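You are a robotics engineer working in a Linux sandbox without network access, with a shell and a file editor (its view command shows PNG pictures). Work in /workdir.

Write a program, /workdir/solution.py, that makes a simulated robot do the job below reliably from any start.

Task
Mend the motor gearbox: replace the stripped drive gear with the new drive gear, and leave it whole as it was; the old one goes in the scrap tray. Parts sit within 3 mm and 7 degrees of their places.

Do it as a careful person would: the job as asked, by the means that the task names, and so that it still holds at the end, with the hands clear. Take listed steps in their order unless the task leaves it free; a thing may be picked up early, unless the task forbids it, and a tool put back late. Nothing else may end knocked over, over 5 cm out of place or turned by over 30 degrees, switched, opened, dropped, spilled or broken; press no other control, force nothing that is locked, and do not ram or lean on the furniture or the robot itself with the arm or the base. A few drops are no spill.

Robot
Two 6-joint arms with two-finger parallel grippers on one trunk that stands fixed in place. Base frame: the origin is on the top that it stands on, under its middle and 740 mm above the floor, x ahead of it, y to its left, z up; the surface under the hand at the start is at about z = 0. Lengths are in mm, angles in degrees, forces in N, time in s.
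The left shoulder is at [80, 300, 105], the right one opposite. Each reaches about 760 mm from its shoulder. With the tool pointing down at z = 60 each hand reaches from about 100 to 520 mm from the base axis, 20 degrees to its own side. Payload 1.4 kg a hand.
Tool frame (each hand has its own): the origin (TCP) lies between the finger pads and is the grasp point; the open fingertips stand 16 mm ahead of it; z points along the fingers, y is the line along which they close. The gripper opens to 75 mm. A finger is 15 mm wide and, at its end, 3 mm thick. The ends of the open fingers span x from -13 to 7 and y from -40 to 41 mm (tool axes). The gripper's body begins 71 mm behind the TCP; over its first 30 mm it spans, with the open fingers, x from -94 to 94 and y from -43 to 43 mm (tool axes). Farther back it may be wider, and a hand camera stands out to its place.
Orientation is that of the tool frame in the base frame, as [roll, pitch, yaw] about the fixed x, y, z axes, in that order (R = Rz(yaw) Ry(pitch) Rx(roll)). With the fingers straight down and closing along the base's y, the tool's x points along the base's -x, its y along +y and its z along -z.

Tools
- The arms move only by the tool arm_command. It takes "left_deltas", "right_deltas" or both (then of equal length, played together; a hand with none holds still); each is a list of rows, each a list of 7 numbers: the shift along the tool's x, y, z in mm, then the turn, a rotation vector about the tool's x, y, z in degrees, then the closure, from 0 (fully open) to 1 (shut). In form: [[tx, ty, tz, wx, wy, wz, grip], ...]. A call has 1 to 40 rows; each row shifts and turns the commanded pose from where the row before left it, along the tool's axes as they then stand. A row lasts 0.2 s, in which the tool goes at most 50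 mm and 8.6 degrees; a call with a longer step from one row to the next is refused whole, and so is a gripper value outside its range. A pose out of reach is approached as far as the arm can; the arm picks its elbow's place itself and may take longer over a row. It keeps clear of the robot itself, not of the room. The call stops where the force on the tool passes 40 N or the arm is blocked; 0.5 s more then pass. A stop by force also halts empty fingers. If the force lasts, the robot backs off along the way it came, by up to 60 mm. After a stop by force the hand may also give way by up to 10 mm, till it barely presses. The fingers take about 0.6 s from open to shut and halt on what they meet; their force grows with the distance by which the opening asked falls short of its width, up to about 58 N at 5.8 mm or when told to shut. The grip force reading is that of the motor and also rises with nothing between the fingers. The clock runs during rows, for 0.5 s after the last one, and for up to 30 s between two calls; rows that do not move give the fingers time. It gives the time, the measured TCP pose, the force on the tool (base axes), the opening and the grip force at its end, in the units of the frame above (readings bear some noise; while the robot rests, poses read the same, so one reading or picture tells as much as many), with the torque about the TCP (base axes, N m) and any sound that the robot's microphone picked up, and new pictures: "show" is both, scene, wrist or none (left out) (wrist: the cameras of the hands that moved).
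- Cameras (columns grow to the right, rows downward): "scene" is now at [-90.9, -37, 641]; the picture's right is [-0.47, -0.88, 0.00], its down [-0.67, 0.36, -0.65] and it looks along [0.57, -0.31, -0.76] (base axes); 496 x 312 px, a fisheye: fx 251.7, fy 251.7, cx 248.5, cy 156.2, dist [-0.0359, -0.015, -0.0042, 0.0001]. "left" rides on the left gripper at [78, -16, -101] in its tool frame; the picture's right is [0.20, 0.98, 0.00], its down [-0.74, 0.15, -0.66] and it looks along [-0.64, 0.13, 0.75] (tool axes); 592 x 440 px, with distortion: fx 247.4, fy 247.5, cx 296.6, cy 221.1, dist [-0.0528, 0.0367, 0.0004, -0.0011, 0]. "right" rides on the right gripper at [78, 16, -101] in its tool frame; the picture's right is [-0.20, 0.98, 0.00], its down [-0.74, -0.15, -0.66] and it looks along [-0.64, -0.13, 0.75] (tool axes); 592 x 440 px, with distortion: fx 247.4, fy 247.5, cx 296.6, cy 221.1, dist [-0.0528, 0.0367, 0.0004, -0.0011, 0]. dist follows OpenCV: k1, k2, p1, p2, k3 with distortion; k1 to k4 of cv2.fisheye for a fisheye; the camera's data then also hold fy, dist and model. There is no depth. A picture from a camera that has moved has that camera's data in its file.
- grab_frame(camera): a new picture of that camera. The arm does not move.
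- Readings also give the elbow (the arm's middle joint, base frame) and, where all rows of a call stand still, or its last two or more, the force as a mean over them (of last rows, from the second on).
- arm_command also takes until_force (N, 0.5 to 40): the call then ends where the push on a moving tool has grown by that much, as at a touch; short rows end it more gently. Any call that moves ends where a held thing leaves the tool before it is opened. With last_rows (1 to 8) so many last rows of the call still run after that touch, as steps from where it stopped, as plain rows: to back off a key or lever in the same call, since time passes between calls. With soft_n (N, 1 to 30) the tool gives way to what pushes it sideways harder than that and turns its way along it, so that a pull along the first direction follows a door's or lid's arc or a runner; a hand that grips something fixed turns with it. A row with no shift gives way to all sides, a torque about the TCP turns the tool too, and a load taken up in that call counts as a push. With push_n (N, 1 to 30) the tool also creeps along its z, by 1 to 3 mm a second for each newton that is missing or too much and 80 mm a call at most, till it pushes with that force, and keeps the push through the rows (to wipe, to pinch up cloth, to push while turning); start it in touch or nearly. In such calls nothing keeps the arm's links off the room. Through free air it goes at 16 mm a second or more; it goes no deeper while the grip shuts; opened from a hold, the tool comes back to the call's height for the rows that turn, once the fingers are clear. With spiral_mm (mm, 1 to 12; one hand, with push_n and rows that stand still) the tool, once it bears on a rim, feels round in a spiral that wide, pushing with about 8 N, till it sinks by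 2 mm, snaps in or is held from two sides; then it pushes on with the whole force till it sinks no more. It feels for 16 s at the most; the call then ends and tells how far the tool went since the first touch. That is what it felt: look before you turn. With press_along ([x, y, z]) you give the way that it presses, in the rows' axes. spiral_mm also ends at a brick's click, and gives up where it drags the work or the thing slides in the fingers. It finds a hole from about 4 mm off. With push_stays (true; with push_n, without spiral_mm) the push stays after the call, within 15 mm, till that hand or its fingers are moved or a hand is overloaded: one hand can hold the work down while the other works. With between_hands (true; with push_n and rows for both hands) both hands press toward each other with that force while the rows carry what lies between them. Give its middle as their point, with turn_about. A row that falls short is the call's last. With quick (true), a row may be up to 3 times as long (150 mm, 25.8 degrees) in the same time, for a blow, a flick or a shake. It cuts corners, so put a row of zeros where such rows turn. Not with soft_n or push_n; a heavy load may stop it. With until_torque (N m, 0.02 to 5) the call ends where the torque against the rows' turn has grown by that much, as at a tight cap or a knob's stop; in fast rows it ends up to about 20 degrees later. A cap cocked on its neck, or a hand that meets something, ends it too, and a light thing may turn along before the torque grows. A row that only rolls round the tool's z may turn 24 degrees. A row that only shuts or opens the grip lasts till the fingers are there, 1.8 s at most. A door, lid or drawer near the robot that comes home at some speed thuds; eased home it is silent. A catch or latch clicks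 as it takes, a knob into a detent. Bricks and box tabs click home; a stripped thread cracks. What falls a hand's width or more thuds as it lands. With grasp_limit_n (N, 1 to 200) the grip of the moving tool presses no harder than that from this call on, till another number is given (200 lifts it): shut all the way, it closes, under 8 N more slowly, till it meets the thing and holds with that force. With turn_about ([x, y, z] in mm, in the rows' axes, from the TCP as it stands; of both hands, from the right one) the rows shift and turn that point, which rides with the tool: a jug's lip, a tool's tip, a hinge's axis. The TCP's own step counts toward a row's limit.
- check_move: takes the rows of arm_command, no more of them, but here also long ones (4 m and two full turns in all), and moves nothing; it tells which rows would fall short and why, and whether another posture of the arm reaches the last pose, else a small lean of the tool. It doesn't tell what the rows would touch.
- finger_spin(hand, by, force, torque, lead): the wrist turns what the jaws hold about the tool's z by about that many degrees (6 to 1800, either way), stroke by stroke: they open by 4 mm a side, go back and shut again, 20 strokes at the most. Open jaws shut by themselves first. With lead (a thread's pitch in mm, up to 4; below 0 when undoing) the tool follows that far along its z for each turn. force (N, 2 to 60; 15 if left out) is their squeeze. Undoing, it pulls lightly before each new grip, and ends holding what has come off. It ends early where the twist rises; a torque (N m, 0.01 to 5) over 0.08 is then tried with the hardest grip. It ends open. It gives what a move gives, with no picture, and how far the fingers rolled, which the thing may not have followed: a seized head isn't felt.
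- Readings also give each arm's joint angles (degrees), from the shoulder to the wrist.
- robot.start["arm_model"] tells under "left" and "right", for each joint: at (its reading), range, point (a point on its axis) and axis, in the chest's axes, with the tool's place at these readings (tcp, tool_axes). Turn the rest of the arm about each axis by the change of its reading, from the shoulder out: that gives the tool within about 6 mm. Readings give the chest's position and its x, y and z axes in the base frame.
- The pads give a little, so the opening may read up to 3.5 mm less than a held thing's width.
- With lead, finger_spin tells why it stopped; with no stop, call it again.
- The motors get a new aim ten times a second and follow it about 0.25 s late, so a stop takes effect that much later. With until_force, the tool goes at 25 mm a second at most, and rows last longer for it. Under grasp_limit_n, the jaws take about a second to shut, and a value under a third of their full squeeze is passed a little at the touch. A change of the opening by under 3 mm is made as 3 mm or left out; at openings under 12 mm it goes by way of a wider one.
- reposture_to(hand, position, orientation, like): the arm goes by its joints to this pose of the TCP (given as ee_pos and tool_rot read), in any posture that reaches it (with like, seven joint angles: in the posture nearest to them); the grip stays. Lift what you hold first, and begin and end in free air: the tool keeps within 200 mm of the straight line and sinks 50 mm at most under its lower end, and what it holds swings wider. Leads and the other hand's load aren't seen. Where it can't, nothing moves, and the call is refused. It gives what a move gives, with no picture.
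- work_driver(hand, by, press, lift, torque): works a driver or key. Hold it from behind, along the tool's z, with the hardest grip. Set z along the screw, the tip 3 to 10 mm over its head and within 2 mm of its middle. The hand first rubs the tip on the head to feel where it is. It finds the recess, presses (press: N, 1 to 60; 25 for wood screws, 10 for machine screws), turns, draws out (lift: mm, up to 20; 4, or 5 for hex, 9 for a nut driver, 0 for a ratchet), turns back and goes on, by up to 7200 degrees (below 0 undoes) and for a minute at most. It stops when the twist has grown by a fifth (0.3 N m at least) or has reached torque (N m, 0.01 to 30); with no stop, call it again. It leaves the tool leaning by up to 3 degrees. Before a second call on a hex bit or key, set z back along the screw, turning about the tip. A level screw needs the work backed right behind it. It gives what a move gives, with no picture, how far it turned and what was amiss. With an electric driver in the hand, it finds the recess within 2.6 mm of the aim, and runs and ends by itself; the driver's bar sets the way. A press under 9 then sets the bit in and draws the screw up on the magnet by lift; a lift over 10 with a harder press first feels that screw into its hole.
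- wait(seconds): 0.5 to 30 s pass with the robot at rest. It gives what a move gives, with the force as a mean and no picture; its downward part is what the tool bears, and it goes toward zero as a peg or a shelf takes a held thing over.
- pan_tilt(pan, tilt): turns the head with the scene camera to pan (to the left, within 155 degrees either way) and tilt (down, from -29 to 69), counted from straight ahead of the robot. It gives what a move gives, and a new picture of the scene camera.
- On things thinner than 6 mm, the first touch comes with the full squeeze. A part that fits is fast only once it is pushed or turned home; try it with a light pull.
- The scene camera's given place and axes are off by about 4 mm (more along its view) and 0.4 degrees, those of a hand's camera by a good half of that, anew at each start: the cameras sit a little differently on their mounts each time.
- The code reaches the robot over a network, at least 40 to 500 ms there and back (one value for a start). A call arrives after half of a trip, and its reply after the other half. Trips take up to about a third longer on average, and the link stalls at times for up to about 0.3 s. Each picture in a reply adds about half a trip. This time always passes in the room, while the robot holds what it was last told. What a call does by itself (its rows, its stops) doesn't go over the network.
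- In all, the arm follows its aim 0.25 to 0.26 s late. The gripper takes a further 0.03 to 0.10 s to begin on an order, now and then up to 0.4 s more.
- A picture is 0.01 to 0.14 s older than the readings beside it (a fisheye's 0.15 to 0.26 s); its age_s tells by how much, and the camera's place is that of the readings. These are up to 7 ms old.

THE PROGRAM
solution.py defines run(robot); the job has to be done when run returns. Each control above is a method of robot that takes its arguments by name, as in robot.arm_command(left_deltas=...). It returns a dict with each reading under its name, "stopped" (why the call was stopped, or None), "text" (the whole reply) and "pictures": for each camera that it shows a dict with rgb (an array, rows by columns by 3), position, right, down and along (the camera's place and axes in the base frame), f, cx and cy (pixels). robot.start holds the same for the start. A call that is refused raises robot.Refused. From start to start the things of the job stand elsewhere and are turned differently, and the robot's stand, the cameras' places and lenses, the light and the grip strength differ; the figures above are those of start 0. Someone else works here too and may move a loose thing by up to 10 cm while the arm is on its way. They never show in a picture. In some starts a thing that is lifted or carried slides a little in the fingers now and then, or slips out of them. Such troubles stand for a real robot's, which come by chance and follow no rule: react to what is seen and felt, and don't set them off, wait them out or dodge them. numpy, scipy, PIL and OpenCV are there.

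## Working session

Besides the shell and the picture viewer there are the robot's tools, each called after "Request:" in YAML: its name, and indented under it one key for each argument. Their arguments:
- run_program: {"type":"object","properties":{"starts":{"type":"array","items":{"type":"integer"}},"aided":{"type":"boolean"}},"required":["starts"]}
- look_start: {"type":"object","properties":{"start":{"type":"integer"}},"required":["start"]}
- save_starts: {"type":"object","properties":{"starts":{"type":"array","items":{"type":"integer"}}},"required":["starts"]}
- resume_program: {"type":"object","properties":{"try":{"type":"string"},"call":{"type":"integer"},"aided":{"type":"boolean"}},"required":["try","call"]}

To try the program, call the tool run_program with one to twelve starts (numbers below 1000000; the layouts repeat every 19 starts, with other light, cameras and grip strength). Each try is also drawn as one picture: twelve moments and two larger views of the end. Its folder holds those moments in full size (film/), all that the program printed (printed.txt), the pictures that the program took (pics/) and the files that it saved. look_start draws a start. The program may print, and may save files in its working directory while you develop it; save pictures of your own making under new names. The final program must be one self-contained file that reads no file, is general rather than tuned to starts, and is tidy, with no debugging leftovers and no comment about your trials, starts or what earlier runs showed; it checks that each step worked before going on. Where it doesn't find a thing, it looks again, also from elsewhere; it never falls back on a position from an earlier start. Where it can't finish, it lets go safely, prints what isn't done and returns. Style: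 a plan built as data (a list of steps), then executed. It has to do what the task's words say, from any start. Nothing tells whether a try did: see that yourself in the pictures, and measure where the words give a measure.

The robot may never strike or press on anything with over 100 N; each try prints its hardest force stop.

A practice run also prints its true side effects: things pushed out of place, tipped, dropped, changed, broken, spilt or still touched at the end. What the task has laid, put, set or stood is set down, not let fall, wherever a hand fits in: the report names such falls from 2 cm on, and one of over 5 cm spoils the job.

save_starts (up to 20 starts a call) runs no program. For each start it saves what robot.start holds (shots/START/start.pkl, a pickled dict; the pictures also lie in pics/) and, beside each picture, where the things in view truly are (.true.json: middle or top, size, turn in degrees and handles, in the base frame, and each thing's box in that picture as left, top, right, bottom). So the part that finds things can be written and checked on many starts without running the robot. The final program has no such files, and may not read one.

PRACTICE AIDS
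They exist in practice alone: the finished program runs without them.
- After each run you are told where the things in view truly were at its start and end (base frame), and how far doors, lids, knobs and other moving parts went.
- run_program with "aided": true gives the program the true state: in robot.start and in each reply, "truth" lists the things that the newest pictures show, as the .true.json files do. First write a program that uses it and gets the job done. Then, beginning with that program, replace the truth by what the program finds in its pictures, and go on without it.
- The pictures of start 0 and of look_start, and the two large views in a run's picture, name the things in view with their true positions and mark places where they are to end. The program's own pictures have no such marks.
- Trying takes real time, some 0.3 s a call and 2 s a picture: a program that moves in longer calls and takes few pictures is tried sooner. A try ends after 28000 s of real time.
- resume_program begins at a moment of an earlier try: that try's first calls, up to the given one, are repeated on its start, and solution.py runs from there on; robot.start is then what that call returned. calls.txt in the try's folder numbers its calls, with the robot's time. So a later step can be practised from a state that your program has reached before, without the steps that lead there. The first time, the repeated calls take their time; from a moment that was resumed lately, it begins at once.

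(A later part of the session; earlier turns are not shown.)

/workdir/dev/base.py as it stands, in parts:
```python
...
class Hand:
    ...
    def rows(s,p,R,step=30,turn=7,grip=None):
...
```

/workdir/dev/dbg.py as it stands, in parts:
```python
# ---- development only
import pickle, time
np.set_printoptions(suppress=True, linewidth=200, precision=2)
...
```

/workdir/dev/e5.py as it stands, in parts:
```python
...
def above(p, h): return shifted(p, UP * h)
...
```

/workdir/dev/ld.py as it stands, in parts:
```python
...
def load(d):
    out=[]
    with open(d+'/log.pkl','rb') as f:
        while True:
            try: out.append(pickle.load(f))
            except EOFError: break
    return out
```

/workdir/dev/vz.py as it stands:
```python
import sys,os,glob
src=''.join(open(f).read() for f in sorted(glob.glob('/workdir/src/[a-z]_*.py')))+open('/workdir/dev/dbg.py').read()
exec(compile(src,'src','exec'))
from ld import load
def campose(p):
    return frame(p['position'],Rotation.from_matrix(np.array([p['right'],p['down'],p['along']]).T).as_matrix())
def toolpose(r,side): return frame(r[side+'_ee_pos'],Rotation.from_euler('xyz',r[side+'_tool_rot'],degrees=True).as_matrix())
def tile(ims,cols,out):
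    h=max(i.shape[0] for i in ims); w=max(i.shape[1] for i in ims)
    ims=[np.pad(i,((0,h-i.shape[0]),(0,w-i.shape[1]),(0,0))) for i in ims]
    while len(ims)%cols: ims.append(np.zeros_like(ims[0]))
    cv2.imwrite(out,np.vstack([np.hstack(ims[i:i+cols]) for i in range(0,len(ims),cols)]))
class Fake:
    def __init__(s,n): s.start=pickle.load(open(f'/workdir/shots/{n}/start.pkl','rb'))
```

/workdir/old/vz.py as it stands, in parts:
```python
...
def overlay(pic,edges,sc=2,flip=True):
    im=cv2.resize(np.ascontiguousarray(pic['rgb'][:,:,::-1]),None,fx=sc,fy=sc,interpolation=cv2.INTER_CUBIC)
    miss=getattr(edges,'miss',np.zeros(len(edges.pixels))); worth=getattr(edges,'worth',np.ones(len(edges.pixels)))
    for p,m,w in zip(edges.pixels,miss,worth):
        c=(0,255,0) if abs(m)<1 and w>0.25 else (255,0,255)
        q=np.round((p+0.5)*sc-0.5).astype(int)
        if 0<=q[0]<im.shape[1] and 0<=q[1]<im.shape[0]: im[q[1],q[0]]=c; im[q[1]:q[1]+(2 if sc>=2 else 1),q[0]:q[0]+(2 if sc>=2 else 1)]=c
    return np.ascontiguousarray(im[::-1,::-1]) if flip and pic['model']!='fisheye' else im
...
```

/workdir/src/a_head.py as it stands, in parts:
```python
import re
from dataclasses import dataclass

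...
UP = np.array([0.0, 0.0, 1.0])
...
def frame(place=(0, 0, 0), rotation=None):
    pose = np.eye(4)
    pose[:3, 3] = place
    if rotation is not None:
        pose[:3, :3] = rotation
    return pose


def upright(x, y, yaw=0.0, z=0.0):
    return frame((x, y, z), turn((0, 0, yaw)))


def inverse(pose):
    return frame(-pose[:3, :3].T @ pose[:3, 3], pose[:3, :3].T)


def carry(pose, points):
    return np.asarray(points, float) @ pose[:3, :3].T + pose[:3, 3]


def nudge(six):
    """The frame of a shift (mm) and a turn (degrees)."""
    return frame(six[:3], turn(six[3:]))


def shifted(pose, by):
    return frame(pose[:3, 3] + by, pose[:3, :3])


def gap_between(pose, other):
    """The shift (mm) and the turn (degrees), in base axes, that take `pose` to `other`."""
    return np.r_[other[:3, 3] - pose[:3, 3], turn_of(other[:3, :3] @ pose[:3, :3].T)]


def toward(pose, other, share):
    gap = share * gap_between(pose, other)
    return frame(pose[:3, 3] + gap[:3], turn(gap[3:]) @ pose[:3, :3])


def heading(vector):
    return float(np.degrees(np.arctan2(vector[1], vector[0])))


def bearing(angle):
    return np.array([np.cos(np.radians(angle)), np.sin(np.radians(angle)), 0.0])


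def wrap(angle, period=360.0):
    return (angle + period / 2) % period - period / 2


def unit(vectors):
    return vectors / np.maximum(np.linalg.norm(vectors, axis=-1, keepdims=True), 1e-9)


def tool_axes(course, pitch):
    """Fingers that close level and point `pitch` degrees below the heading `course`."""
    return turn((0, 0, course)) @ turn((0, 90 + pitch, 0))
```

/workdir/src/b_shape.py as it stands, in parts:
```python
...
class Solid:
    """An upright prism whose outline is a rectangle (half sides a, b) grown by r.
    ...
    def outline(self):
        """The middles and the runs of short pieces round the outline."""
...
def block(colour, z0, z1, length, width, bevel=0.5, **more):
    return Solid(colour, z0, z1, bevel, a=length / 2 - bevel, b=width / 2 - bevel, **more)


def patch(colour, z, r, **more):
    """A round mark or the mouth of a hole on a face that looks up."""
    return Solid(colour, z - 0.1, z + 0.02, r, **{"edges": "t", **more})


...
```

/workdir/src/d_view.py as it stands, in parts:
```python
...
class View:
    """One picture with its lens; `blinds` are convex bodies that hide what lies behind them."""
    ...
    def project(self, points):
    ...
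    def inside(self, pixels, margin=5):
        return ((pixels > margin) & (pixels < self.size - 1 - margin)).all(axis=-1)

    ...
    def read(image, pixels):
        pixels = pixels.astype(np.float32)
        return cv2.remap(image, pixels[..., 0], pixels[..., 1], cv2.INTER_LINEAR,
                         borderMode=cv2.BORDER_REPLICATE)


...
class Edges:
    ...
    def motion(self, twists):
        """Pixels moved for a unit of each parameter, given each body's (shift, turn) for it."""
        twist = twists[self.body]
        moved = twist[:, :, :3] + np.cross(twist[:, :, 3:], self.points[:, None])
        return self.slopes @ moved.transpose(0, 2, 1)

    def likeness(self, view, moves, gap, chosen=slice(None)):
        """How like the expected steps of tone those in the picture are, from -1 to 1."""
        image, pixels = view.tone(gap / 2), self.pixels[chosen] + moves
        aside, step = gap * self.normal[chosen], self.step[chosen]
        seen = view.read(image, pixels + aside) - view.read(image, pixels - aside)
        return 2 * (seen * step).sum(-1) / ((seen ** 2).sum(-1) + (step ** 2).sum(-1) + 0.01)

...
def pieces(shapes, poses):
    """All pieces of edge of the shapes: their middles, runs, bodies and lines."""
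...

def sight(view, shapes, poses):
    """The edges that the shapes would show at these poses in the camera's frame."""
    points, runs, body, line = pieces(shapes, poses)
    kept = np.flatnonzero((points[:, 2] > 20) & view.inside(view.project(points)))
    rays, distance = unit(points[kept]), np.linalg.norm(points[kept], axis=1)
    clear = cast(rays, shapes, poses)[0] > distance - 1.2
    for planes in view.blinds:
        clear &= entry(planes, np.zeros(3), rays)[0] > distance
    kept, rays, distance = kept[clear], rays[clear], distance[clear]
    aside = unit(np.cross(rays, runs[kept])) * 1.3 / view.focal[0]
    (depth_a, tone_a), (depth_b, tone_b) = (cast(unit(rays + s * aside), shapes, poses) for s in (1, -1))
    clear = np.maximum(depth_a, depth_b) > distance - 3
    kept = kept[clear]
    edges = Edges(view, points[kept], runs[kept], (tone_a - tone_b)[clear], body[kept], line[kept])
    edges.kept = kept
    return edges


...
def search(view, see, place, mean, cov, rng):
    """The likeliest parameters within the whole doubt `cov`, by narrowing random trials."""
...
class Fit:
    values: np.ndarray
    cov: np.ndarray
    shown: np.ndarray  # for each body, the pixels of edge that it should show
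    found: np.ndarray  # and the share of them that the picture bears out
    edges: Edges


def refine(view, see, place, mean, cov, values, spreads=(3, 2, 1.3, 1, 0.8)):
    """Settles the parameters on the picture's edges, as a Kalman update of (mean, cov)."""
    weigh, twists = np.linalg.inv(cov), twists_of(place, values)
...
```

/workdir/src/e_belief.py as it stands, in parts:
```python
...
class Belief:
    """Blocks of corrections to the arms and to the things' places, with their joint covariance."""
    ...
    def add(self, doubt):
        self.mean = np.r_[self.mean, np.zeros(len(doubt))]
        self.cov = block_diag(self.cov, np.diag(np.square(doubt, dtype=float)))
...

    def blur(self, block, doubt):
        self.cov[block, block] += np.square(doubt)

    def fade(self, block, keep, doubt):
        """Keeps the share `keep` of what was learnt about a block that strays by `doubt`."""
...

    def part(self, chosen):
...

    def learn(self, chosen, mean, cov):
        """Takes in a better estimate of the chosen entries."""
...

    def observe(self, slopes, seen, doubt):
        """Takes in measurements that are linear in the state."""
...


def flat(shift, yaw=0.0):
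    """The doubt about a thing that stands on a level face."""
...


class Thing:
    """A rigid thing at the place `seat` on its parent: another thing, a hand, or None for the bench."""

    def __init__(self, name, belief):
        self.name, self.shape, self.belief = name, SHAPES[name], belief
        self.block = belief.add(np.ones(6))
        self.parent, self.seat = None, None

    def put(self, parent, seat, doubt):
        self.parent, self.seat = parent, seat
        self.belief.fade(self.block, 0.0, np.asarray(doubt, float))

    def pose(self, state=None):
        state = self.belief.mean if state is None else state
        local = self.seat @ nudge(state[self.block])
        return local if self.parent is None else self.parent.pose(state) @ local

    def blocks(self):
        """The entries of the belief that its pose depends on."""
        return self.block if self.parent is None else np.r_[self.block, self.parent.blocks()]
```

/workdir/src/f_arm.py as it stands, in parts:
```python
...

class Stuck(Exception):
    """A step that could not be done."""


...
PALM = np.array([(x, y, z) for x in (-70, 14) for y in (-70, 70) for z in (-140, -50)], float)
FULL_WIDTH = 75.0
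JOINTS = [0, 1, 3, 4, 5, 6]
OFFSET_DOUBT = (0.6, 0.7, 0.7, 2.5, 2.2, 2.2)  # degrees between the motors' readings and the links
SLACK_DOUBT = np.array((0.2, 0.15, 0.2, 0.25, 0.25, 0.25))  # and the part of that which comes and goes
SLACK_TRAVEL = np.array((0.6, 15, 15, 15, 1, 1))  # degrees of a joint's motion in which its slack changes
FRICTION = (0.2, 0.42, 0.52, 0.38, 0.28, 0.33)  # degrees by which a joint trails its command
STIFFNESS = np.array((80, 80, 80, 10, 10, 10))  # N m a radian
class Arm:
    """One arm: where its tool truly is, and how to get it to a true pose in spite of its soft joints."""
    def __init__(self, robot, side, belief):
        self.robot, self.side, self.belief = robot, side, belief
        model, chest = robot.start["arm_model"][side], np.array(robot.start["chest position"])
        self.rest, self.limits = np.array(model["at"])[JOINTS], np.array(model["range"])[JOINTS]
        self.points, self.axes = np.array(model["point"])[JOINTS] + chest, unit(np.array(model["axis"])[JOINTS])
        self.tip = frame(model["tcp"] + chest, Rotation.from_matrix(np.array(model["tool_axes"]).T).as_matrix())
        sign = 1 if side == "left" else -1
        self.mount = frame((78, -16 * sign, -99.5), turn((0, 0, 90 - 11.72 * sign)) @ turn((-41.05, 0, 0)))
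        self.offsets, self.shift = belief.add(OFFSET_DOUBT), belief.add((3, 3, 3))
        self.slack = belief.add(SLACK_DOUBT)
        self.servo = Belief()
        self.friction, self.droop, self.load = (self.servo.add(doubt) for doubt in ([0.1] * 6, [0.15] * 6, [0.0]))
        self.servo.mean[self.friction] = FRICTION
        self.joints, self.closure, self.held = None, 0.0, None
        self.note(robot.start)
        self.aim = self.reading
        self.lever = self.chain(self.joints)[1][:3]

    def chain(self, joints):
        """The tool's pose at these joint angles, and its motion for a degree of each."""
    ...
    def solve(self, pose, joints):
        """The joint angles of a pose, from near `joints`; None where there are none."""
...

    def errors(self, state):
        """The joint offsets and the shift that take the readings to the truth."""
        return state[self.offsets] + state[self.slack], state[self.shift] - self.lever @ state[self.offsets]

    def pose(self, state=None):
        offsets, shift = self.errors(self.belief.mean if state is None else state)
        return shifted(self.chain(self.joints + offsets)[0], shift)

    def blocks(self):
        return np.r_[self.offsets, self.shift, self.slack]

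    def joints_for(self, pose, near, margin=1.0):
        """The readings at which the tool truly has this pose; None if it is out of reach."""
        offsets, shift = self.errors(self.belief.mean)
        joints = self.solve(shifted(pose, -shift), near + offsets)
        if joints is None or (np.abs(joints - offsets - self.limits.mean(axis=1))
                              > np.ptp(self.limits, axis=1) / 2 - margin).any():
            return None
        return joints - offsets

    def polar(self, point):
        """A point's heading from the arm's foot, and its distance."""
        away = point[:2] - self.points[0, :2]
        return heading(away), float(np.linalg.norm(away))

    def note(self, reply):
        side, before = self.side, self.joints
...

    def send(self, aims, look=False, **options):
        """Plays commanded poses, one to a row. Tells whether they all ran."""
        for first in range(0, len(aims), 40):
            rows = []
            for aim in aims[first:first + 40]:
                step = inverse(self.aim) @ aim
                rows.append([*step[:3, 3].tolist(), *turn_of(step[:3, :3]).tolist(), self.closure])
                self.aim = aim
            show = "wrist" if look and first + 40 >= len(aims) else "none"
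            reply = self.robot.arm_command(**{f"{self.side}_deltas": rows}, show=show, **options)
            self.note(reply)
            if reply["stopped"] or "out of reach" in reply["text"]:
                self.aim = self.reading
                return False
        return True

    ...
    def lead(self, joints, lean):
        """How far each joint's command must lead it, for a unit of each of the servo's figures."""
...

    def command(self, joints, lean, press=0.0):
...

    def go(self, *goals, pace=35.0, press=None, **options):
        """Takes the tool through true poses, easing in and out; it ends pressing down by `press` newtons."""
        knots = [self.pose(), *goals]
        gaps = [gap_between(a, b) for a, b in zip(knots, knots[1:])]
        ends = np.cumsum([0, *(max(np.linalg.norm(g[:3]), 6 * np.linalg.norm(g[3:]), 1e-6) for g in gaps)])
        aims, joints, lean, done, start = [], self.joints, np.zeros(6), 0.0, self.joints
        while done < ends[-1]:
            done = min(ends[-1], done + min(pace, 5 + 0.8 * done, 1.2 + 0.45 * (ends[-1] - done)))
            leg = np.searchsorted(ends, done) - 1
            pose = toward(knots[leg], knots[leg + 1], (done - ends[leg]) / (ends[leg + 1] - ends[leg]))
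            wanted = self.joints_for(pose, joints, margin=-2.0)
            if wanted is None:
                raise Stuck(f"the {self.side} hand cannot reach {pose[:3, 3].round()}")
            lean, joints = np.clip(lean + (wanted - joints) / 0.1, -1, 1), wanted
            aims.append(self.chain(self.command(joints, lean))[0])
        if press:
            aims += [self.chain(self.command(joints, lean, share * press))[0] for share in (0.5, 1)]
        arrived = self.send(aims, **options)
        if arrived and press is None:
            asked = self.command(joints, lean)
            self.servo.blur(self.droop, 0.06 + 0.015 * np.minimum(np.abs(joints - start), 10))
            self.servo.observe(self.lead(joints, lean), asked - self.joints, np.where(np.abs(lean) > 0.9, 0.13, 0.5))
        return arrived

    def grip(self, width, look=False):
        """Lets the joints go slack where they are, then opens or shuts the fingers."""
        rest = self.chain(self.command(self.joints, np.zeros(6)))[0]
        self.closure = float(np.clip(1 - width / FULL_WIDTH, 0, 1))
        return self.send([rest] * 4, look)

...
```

```bash
cd /workdir && cp -r src old/src_v2 && cat > src/c_models.py <<'E'
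SPINDLE, MOTOR = -13.0, 13.0
SHAPES = {
    "case": [block("iron", 0, 14.8, 131.7, 109.7, 1.5, edges="t"),
             Solid("iron", 14.8, 25, 26.3, x=SPINDLE, edges="f"),
             Solid("orange", 25, 52, 19, x=SPINDLE, edges=""),
             Solid("orange", 52, 61.5, 27.9, a=13.1, edges="ts"),
             Solid("zinc", 61.6, 66, 24.5, a=13, edges="", hollow=True),
             patch("bush", 61.7, 5.3, x=MOTOR),
             Solid("steel", 62, 68, 8, x=SPINDLE, edges=""),
             Solid("steel", 68, 102, 5, x=SPINDLE, edges="s")],
    "cover": [Solid("zinc", 0, 47.5, 28.1, a=13), patch("hole", 47.5, 5.8, x=MOTOR)],
    "coil": [Solid("black", 0, 5.1, 25.8), Solid("copper", 5.1, 8.4, 24, edges=""),
             Solid("black", 8.4, 44, 25.8, edges="tf"), Solid("blue", 10.5, 41.5, 27.3, edges="s"),
             Solid("copper", 44, 47.5, 24, edges=""), Solid("black", 47.5, 52, 25.8), patch("hole", 52, 19.5)],
    "armature": [Solid("steel", 0, 6, 2.4, edges=""), Solid("steel", 6, 27, 3.85, edges="s"),
                 Solid("steel", 27, 54.2, 4.9, edges="s"), Solid("black", 54.2, 61.2, 16.9, edges="fs"),
                 Solid("copper", 65.3, 71.3, 15, edges="f"), Solid("blue", 71.3, 104.5, 17.3),
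                 Solid("copper", 104.5, 112, 15, edges=""), Solid("copper", 112, 125.1, 10.9, edges="ts"),
                 Solid("steel", 125.1, 137.5, 3.9, edges="s")],
    "bearing": [Solid("steel", 0, 7.8, 12.6, edges="fs"), patch("seal", 7.82, 11), patch("steel", 7.84, 7.4),
                patch("hole", 7.86, 5.3)],
    "ratchet": [Solid("ratchet", 0, 7.5, 16.1), patch("blue", 7.52, 8.75)],
    "spacer": [Solid("brass", 0, 7.2, 10.1), patch("hole", 7.2, 5.9)],
    "old gear": [Solid("rust", 0, 10, 21.4), patch("hole", 10, 5.45)],
    "new gear": [Solid("steel", 0, 10, 21.4), patch("hole", 10, 5.3)],
    "board": [block("pine", 0, 9, 270.2, 230, edges="t"), block("oak", 9, 24.4, 270.2, 7.7, y=111.2),
              *(Solid("oak", 9, 21, 13, x=x, y=-80, edges="") for x in (-94, -31, 31, 94))],
    "rest": [block("oak", 9, 64.5, 29.3, 29.3), patch("hole", 64.5, 5.65)],
    "spares": [block("pine", 0, 9, 90, 90, edges="t"), block("oak", 9, 24.4, 90, 7.6, y=41.3),
               Solid("oak", 9, 17, 13, y=-5, edges="")],
    "tray": [block("red", 4, 28, 109.2, 109.2, 12, edges="t", hollow=True)],
}
ROBOT = [Solid("iron", 0, 92, 1, a=49, b=330), Solid("iron", 0, 600, 84, x=-77),
         *(Solid("iron", 0, 150, 60, x=68, y=y) for y in (300, -300))]


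@dataclass(frozen=True)
class Part:
    """How a loose part is held."""
    width: float
    weight: float
    toe: float  # the height of the fingertips over its foot
    pitches: tuple  # of the fingers, the best first
    round: bool = True


RING_PITCHES = (80, 72, 64, 58)
PARTS = {
    "coil": Part(54.3, 4.0, 20, (56, 52)),
    "armature": Part(34.1, 2.5, 76, (60, 56, 52)),
    "cover": Part(55.5, 1.4, 10, (75, 82, 68, 88, 60), round=False),
    "bearing": Part(25.5, 0.2, 1.5, RING_PITCHES),
    "ratchet": Part(31.5, 0.4, 1.5, RING_PITCHES),
    "spacer": Part(19.7, 0.15, 1.5, RING_PITCHES),
    "old gear": Part(42.3, 0.9, 1.5, RING_PITCHES),
    "new gear": Part(42.3, 0.9, 1.5, RING_PITCHES),
}


@dataclass(frozen=True)
class Socket:
    """The place of a part's foot on another thing, and the heights at which to stop on the way down to it."""
    place: tuple
    stops: tuple  # the first is just over the mouth; the others are just over or just past a narrow spot


ON_SPINDLE = (106.5, 98)
SOCKETS = {
    ("coil", "case"): Socket((MOTOR, 0, 110), (198, 172, 155, 121)),
    ("armature", "case"): Socket((MOTOR, 0, 56), (114, 100, 86, 78, 66)),
    ("cover", "case"): Socket((0, 0, 62), (107, 82, 70)),
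    ("bearing", "case"): Socket((SPINDLE, 0, 95), ON_SPINDLE),
    ("ratchet", "case"): Socket((SPINDLE, 0, 86), ON_SPINDLE),
    ("spacer", "case"): Socket((SPINDLE, 0, 78), ON_SPINDLE),
    ("old gear", "case"): Socket((SPINDLE, 0, 68), ON_SPINDLE),
    ("new gear", "case"): Socket((SPINDLE, 0, 68), ON_SPINDLE),
    ("armature", "rest"): Socket((0, 0, 10.6), (68.5, 54, 41, 33)),
    ("new gear", "spares"): Socket((0, -5, 17), (32,)),
}
FLOORS = {"board": (9, 135, 107), "spares": (9, 45, 37), "tray": (4, 48, 48)}  # height, half length, half width


E
python - <<'E'
s=open('/workdir/src/f_arm.py').read()
a=s.index("    def errors(self, state):"); b=s.index("    def polar(self, point):")
s=s[:a]+'''    def errors(self, state):
        """What takes the readings to the truth: joint offsets, a frame before the arm and one after it."""
        tilt = nudge(np.r_[0, 0, 0, state[self.tilt], 0])
        foot = frame(self.tip[:3, 3] + state[self.shift] - self.lever @ state[self.offsets])
        return state[self.offsets] + state[self.slack], foot @ tilt @ frame(-self.tip[:3, 3]), frame(state[self.reach])

    def pose(self, state=None, joints=None):
        offsets, before, after = self.errors(self.belief.mean if state is None else state)
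        return before @ self.chain((self.joints if joints is None else joints) + offsets)[0] @ after

    def blocks(self):
        return np.r_[self.offsets, self.shift, self.tilt, self.reach, self.slack]

    def joints_for(self, pose, near=None, margin=3.0):
        """The readings at which the tool truly has this pose; None if it is out of reach."""
        if near is None:
            course = self.polar(pose[:3, 3])[0]
            near = np.array((-course, 25, 80, 60, 90, wrap(heading(pose[:3, 1]) - 90 - course)))
        offsets, before, after = self.errors(self.belief.mean)
        joints = self.solve(inverse(before) @ pose @ inverse(after), near + offsets)
        if joints is None or (np.abs(joints - offsets - self.limits.mean(axis=1))
                              > np.ptp(self.limits, axis=1) / 2 - margin).any():
            return None
        return joints - offsets

'''+s[b:]
s=s.replace('''        self.slack = belief.add(SLACK_DOUBT)
''','''        self.tilt, self.reach, self.slack = belief.add((0.6, 0.6)), belief.add((1, 1, 1)), belief.add(SLACK_DOUBT)
''')
s=s.replace("FRICTION = (0.2, 0.42, 0.52, 0.38, 0.28, 0.33)","FRICTION = (0.16, 0.41, 0.5, 0.38, 0.25, 0.25)")
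s=s.replace("SLACK_DOUBT = np.array((0.2, 0.15, 0.2, 0.25, 0.25, 0.25))","SLACK_DOUBT = np.array((0.18, 0.12, 0.15, 0.2, 0.2, 0.2))")
a=s.index("    def go(self, *goals"); b=s.index("    def grip(self, width")
s=s[:a]+'''    def through(self, poses):
        """The joint angles from here through these true poses."""
        path = [self.joints]
        for pose in poses:
            path.append(self.joints_for(pose, path[-1], margin=-2.0))
            if path[-1] is None:
                raise Mishap(f"the {self.side} hand cannot reach {pose[:3, 3].round()}")
        return np.array(path)

    def play(self, rows, press=None, look=True):
        """Goes through joint angles, one to a row, pressing down by `press` newtons in each."""
        aims, lean, start = [], np.zeros(6), self.joints
        for before, joints, push in zip([start, *rows], rows, np.broadcast_to(0 if press is None else press, len(rows))):
            lean = np.clip(lean + (joints - before) / 0.1, -1, 1)
            aims.append(self.chain(self.command(joints, lean, push))[0])
        self.send(aims, look)
        if press is None:
            self.servo.blur(self.droop, 0.06 + 0.015 * np.minimum(np.abs(rows[-1] - start), 10))
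            self.servo.observe(self.lead(rows[-1], lean), self.command(rows[-1], lean) - self.joints,
                               np.where(np.abs(lean) > 0.9, 0.13, 0.5))

    def follow(self, path, pace=35.0, press=None, look=True):
        """Follows a path of joint angles, easing in and out; it ends pressing down by `press` newtons."""
        poses = [self.chain(joints)[0] for joints in path]
        ends = np.cumsum([0, *(span(a, b) for a, b in zip(poses, poses[1:]))])
        marks = [0.0]
        while marks[-1] < ends[-1]:
            done, left = marks[-1], ends[-1] - marks[-1]
            marks.append(done + min(pace, 5 + 0.8 * done, 1.2 + 0.45 * left))
        if press:
            press, marks = np.r_[np.zeros(len(marks) - 1), press / 2, press], marks + 2 * marks[-1:]
        self.play(np.array([np.interp(marks[1:], ends, column) for column in path.T]).T, press, look)

    def go(self, goal, **options):
        """Takes the tool straight to a true pose."""
        start = self.pose()
        shares = np.linspace(0, 1, 2 + int(span(start, goal) / 8))[1:]
        self.follow(self.through([toward(start, goal, share) for share in shares]), **options)

    def balls(self, width):
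        """Balls that hold the hand with some room to spare: their middles in the tool's frame, and their radii."""
        fingers = [(FINGER_BALLS + (0, width / 2, 0, 0)) * (1, side, 1, 1) for side in (1, -1)]
        return np.vstack([*fingers, BODY_BALLS, (*carry(self.mount, (0, 0, -10)), 36)])

'''+s[b:]
s=s.replace('''        """Plays commanded poses, one to a row. Tells whether they all ran."""''','''        """Plays commanded poses, one to a row."""''')
s=s.replace("def send(self, aims, look=False, **options):","def send(self, aims, look):").replace("show=show, **options)","show=show)")
s=s.replace('''                self.aim = self.reading
                return False
        return True
''','''                self.aim = self.reading
                raise Mishap(f"the {self.side} hand was stopped: {reply['stopped'] or 'out of reach'}")
''')
s=s.replace("def grip(self, width, look=False):","def grip(self, width, look=True):").replace("        return self.send([rest] * 4, look)","        self.send([rest] * 4, look)")
s=s.replace('''class Stuck(Exception):
    """A step that could not be done."""''','''class Mishap(Exception):
    """Something did not go as planned."""''')
s=s.replace('''FULL_WIDTH = 75.0
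''','''FINGER_BALLS = np.array([(4, 1.5, 14.5, 4.5), (-4, 1.5, 14.5, 4.5), (2, 3, 2, 7), (-14, 2, 2, 6),
                         (1, 5, -14, 10), (-13, 4, -14, 9), (-28, 3, -14, 8), (-4, 10, -35, 16), (-25, 8, -35, 14),
                         (-45, 4, -35, 12), (-6, 13, -56, 20), (-30, 11, -56, 18), (-56, 7, -56, 17)])
BODY_BALLS = np.array([*((x, y, -64, 18) for x in (-60, -40, -20, 0) for y in (-32, 0, 32)),
                       *((x, y, -86, 25) for x in (-79, -53, -27, 0) for y in (-28, 0, 28)),
                       (-44, 0, -125, 55), (-44, 0, -175, 55), (25, 0, -103, 24), (50, 0, -102, 28)])
FULL_WIDTH = 75.0
''')
s+='''

class Head:
    """The scene camera."""
    held = None

    def __init__(self, robot, belief):
        self.robot, self.belief, self.picture = robot, belief, robot.start["pictures"]["scene"]
        self.block = belief.add((4, 4, 6, 0.4, 0.4, 0.4))

    def aim_at(self, point):
        away = np.asarray(point) - self.picture["position"]
        tilt = np.degrees(np.arctan2(-away[2], np.hypot(*away[:2])))
        self.picture = self.robot.pan_tilt(pan=heading(away), tilt=float(min(tilt, 68)))["pictures"]["scene"]
        self.picture = self.robot.grab_frame(camera="scene")["pictures"]["scene"]

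    def blocks(self):
        return self.block

    def eye(self, state=None):
        axes = Rotation.from_matrix(np.array([self.picture[key] for key in ("right", "down", "along")]).T)
        state = self.belief.mean if state is None else state
        return frame(self.picture["position"], axes.as_matrix()) @ nudge(state[self.block])

    def view(self):
        return View(self.picture)


'''
open('/workdir/src/f_arm.py','w').write(s)
s=open('/workdir/src/a_head.py').read()
s=s.replace('''def toward(pose''','''def span(pose, other):
    """How far apart two poses are, a degree counting as 6 mm."""
    gap = gap_between(pose, other)
    return max(np.linalg.norm(gap[:3]), 6 * np.linalg.norm(gap[3:]), 1e-6)


def toward(pose''')
s=s.replace('''def gap_between(''','''def above(pose, height):
    return shifted(pose, UP * height)


def gap_between(''')
s=s.replace('''def unit(vectors)''','''def lean_of(pose):
    """The angle, in degrees, between a frame's z and the upright."""
    return float(np.degrees(np.arccos(np.clip(pose[2, 2], -1, 1))))


def unit(vectors)''')
s=s.replace("import re\n","")
open('/workdir/src/a_head.py','w').write(s)
s=open('/workdir/dev/dbg.py').read().replace("import pickle, time","import pickle, time, re")
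open('/workdir/dev/dbg.py','w').write(s)
E
cat > dev/t.py <<'E'
from vz import *
A=Arm(Fake(5),'left',Belief()); R=Arm(Fake(5),'right',Belief())
for a in (A,R):
  for h,c,p in ((0,0,80),(-40,0,60),(-40,-70,75),(30,40,75)):
    g=frame(np.r_[a.points[0,:2],60]+320*bearing(h),tool_axes(h+c,p)); t=time.time(); j=a.joints_for(g); print(h,c,p,j,time.time()-t)
E
python dev/t.py
```

```text
0 0 80 [ -0.    12.31 104.94  52.75  90.    -0.01] 0.007384061813354492
-40 0 60 [ 40.    -4.76 126.58  28.18  90.    -0.01] 0.0059854984283447266
-40 -70 75 [ 39.9   10.45 106.86  57.47  75.91 -69.46] 0.0018956661224365234
30 40 75 [-29.93   8.74 109.17  50.51  99.59  39.08] 0.0017552375793457031
0 0 80 [  0.    12.31 104.91  52.77  90.    -0.  ] 0.001828908920288086
-40 0 60 [-40.    -4.77 126.56  28.2   90.    -0.  ] 0.003309488296508789
-40 -70 75 None 0.005019426345825195
30 40 75 [ 29.94   8.73 109.15  50.53  80.41 -39.09] 0.0027108192443847656
```

```bash
cd /workdir && python - <<'E'
s=open('src/f_arm.py').read()
s=s.replace('''            near = np.array((-course, 25, 80, 60, 90, wrap(heading(pose[:3, 1]) - 90 - course)))
''','''            roll = wrap(heading(pose[:3, 1]) - 90 - course)
            near = np.array((course * self.axes[0, 2], 15, 100, 45, 90, roll * self.axes[5, 2]))
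''')
open('src/f_arm.py','w').write(s)
s=open('src/d_view.py').read()
s=s.replace('''def sight(view, shapes, poses):
    """The edges that the shapes would show at these poses in the camera's frame."""
    points, runs, body, line = pieces(shapes, poses)
''','''def sight(view, shapes, poses, first=None):
    """The edges that the shapes, or the `first` few of them, would show at these poses in the camera's frame."""
    points, runs, body, line = pieces(shapes[:first], poses)
''')
s=s.replace('''    shown: np.ndarray  # for each body, the pixels of edge that it should show
    found: np.ndarray  # and the share of them that the picture bears out
    edges: Edges
''','''    shown: np.ndarray  # for each body, the pixels of edge that it should show
    found: np.ndarray  # and the share of them that the picture bears out
    edges: Edges

    def score(self):
        return self.shown @ (self.found - 0.3)
''')
open('src/d_view.py','w').write(s)
s=open('src/e_belief.py').read()
a=s.index('class Thing:')
s=s[:a]+'''class Thing:
    """A rigid thing at the place `seat` on its parent: another thing, a hand, or None for the table."""

    def __init__(self, name, belief):
        self.name, self.shape, self.belief = name, SHAPES[name], belief
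        self.block = belief.add(np.ones(6))
        self.parent, self.seat, self.doubt = None, None, None
        self.height = max(solid.z1 for solid in self.shape)
        self.outline = np.vstack([np.c_[rim, np.full(len(rim), z)] for solid in self.shape for z in (solid.z0, solid.z1)
                                  for rim in [solid.rim[0][::1 + len(solid.rim[0]) // 16]]])

    def put(self, parent, seat, doubt):
        self.parent, self.seat, self.doubt = parent, seat, np.asarray(doubt, float)
        self.belief.fade(self.block, 0.0, self.doubt)

    def pose(self, state=None):
        state = self.belief.mean if state is None else state
        local = self.seat @ nudge(state[self.block])
        return local if self.parent is None else self.parent.pose(state) @ local

    def blocks(self):
        """The entries of the belief that its pose depends on."""
        return self.block if self.parent is None else np.r_[self.block, self.parent.blocks()]

    def known(self):
        return self.seat is not None and (not isinstance(self.parent, Thing) or self.parent.known())

    def rides_on(self, other):
        return self is other or isinstance(self.parent, Thing) and self.parent.rides_on(other)

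    def socket(self):
        """The socket that it sits in, if any."""
        return SOCKETS.get((self.name, getattr(self.parent, "name", None)))


def pose_of(parent):
    return np.eye(4) if parent is None else parent.pose()


'''
open('src/e_belief.py','w').write(s)
E
cat > src/g_bench.py <<'E'
# ----------------------------------------------------------------------------- the bench as it is seen

SLIDE_DOUBT = (4, 0.5, 4, 5, 5, 1)  # of a part that has slid in the fingers
ENOUGH = 40  # pixels of edge from which a thing can be judged
SURE = 0.45  # the share of them that must be borne out


class Lost(Mishap):
    """A thing is not where it was believed to be."""

    def __init__(self, thing):
        super().__init__(f"the {thing.name} is not where it was")
        self.thing = thing


class Bench:
    """The arms, the head and the things, kept up to date by every picture."""

    def __init__(self, robot):
        self.belief, self.rng = Belief(), np.random.default_rng(0)
        self.arms = [Arm(robot, side, self.belief) for side in ("left", "right")]
        self.head = Head(robot, self.belief)
        self.things = {name: Thing(name, self.belief) for name in SHAPES}
        self.seen = {}
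        case, board, spares = (self.things[name] for name in ("case", "board", "spares"))
        self.things["rest"].put(board, frame((7.7, 62.3, 0)), flat(2))
        for name in PARTS:
            self.mount(self.things[name], spares if name == "new gear" else case)

    def mount(self, part, parent):
        """Takes a part to be in its socket."""
        doubt = {"armature": (0.3, 0.3, 0.1, 0.5, 0.5, 0.02), "cover": flat(0.4, 0.7), "coil": flat(1.2)}
        part.put(parent, frame(SOCKETS[part.name, parent.name].place), doubt.get(part.name, flat(0.4)))

    def known(self):
        return [thing for thing in self.things.values() if thing.known()]

    def fit(self, camera, view, things):
        """Fits the camera's and the things' places to a picture, within their doubts."""
        chosen = np.unique(np.concatenate([camera.blocks(), *(thing.blocks() for thing in things)]))
        shapes = [thing.shape for thing in things]

        def place(values):
            state = self.belief.mean.copy()
            state[chosen] = values
            back = inverse(camera.eye(state))
            return [back @ thing.pose(state) for thing in things]

        def see(poses):
            return sight(view, shapes, poses)

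        mean, cov = self.belief.part(chosen)
        return chosen, refine(view, see, place, mean, cov, search(view, see, place, mean, cov, self.rng))

    def in_view(self, camera, view):
        back = inverse(camera.eye())
        outlines = {thing: carry(back @ thing.pose(), thing.outline) for thing in self.known()}
        return [thing for thing, points in outlines.items()
                if (view.inside(view.project(points), -30) & (points[:, 2] > 20)).any()]

    def look(self, camera):
        """Corrects the belief by a picture, allowing for things that were nudged or have slid."""
        view, held = camera.view(), camera.held
        if held:
            held.put(camera, held.seat, held.doubt)
        things, self.seen = self.in_view(camera, view), {}
        if not things:
            return
        chosen, fit = self.fit(camera, view, things)
        for i in np.argsort(-fit.shown):
            thing, cov = things[i], self.belief.cov.copy()
            loose = not thing.socket() and thing.name != "rest"
            if fit.shown[i] > ENOUGH and (thing is held or loose and fit.found[i] < 0.6):
                self.belief.blur(thing.block, SLIDE_DOUBT if thing is held else flat(6, 4))
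                other = self.fit(camera, view, things)[1]
                if other.found[i] > max(fit.found[i] + 0.1, SURE) and other.score() > fit.score():
                    fit = other
                else:
                    self.belief.cov = cov
        self.seen = {thing: found for thing, shown, found in zip(things, fit.shown, fit.found) if shown > ENOUGH}
        present = [thing for thing in things if self.seen.get(thing, 1) > 0.3]
        if present and len(present) < len(things):
            chosen, fit = self.fit(camera, view, present)
        if present and fit.found @ fit.shown > SURE * fit.shown.sum():
            slid = held and self.belief.cov[held.block[0], held.block[0]] > held.doubt[0] ** 2 + 1
            self.belief.learn(chosen, fit.values, fit.cov)
            if slid:
                held.put(camera, inverse(camera.pose()) @ held.pose(), held.doubt)
        return fit

    def expect(self, *things):
        """Makes sure that the last picture does not speak against these things."""
        for thing in things:
            if self.seen.get(thing, 1) < SURE:
                raise Lost(thing)

    def floors(self, points):
        """For each point, the thing on whose floor it lies (None for the table), and that floor's height."""
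        under, heights = np.full(len(points), None), np.zeros(len(points))
        for name, (height, *half) in FLOORS.items():
            thing = self.things[name]
            if thing.known():
                on = (np.abs(carry(inverse(thing.pose()), points)[:, :2]) < half).all(axis=1)
                under[on], heights[on] = thing, height
        return under, heights

    def guesses(self, camera, view, thing, centre, reach):
        """The places within `reach` (along x and y) of `centre` where the picture is most like the thing."""
        back, guesses = inverse(camera.eye()), []
        cell = 0.2 * np.linalg.norm(carry(back, centre))
        gap = np.clip(0.5 * np.abs(thing.outline[:, :2]).max() / cell * 0.1 * view.focal[0], 2.5, 5)
        steps = np.linspace(-cell / 2, cell / 2, int(0.2 * view.focal[0] / gap * 1.5))
        shifts = np.stack(np.meshgrid(steps, steps, [0]), axis=-1).reshape(-1, 3)
        counts = np.ceil(np.asarray(reach) * 2 / cell)
        axes = [(np.arange(count) - (count - 1) / 2) * cell for count in counts]
        twists = np.c_[back[:3, :3].T, np.zeros((3, 3))]
        for middle in centre * (1, 1, 0) + np.stack(np.meshgrid(*axes, [0]), axis=-1).reshape(-1, 3):
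            thing.seat = None
            under, heights = self.floors(middle + shifts)
            if thing.name not in PARTS:
                under[:], heights[:] = None, 0
            for floor, height in set(zip(under, heights)):
                for stance in stances(thing):
                    pose = shifted(stance, middle + UP * height)
                    thing.parent, thing.seat = floor, inverse(pose_of(floor)) @ pose
                    group = [other for other in self.known() if other.rides_on(thing)]
                    bodies = group + [floor] * (floor is not None)
                    edges = sight(view, [body.shape for body in bodies], [back @ body.pose() for body in bodies], len(group))
                    weight = edges.length * np.clip(np.linalg.norm(edges.step, axis=1), 0, 0.5)
                    if weight.sum() > 6:
                        chosen = self.rng.choice(len(weight), 120, p=weight / weight.sum())
                        moves = edges.motion(np.tile(twists, (len(bodies), 1, 1)))[chosen] @ shifts[under == floor].T
                        scores = edges.likeness(view, moves.transpose(2, 0, 1), gap, chosen).mean(axis=1)
                        guesses.append((scores.max() * weight.sum() ** 0.25, floor,
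                                        shifted(pose, shifts[under == floor][scores.argmax()])))
        return sorted(guesses, key=lambda guess: -guess[0])[:6]

    def locate(self, camera, thing, centre, reach):
        """Searches a picture for a thing whose place is not known. Tells whether it was found."""
        view, trials = camera.view(), []
        thing.put(None, None, flat(8, 6))
        for _, floor, pose in self.guesses(camera, view, thing, np.asarray(centre, float), reach):
            thing.put(floor, inverse(pose_of(floor)) @ pose, flat(8, 6))
            things = self.in_view(camera, view)
            mine = np.array([other.rides_on(thing) for other in things])
            if mine.any():
                fit = self.fit(camera, view, things)[1]
                trials.append((fit.shown[mine] @ (fit.found[mine] - SURE), floor, thing.seat))
        score, floor, seat = max(trials, key=lambda trial: trial[0], default=(0, None, None))
        thing.put(floor, seat if score > 5 else None, flat(8, 6))
        if thing.known():
            self.look(camera)
        return thing.known()


def stances(thing):
    """The ways in which a thing may stand, a few degrees apart."""
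    period = {"tray": 90, "cover": 360}.get(thing.name, 1 if thing.name in PARTS else 360)
    return [upright(0, 0, yaw) for yaw in range(0, period, 10)]


E
cat > dev/t.py <<'E'
from vz import *
import json
N={'case':'drill gear case','board':'strip-down board','spares':'spares board','tray':'scrap tray'}
for n in map(int,sys.argv[1:]):
    B=Bench(Fake(n)); tr={t['name']:t for f in glob.glob(f'/workdir/shots/{n}/pics/*.true.json') for t in (lambda d:d if isinstance(d,list) else d['things'])(json.load(open(f)))}
    out=[]
    for k in ('case','board','spares','tray'):
        t0=time.time(); ok=B.locate(B.head,B.things[k],(320,60,0),(170,450))
        if ok and N[k] in tr:
            p=B.things[k].pose(); t=tr[N[k]]
            out.append('%s %s %.0f f%.2f %.0fs'%(k,(p[:2,3]-t['centre'][:2]).round(),wrap(heading(p[:3,0])-t['yaw'],90 if k=='tray' else 360),B.seen.get(B.things[k],-1),time.time()-t0))
        else: out.append('%s %s'%(k,ok))
    print(n,Fake(n).start['head pan, tilt'],' | '.join(out),flush=True)
    f=B.look(B.head)
    if f: cv2.imwrite('/tmp/s%d.jpg'%n,overlay(B.head.picture,f.edges))
E
export OMP_NUM_THREADS=1; python dev/t.py 0 1 2 & python dev/t.py 3 4 5; wait
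```

```text
0 [-28.2, 49.4] case [-5.  7.] -1 f0.93 23s | board [-1.  8.] -1 f0.73 10s | spares [-3.  7.] -0 f0.73 10s | tray [-6.  7.] -3 f0.91 4s
3 [-15.5, 41.0] case [5. 2.] 1 f0.58 24s | board [-3. -3.] 0 f0.64 12s | spares [ 0. -3.] 1 f0.80 11s | tray [-0. -3.] 2 f0.97 5s
1 [12.7, 66.4] case [ 4. -7.] 6 f0.59 23s | board [ 0. -9.] -0 f0.55 13s | spares [ 1. -9.] -1 f0.82 11s | tray [ -1. -12.] 0 f0.90 6s
4 [-16.4, 65.5] case [-6. -3.] -1 f0.93 23s | board [-2. -4.] -0 f0.60 12s | spares [-5. -3.] 0 f0.82 11s | tray [-9. -2.] 1 f0.95 5s
2 [11.2, 57.0] case [2. 1.] 2 f0.81 24s | board [ 3. -2.] 0 f0.69 12s | spares [ 2. -3.] 0 f0.87 10s | tray [-1. -2.] 1 f0.92 4s
5 [-18.2, 34.7] case [-7.  3.] 10 f0.47 23s | board False | spares [-5.  2.] 2 f0.83 11s | tray [-7.  3.] 2 f0.88 5s
```

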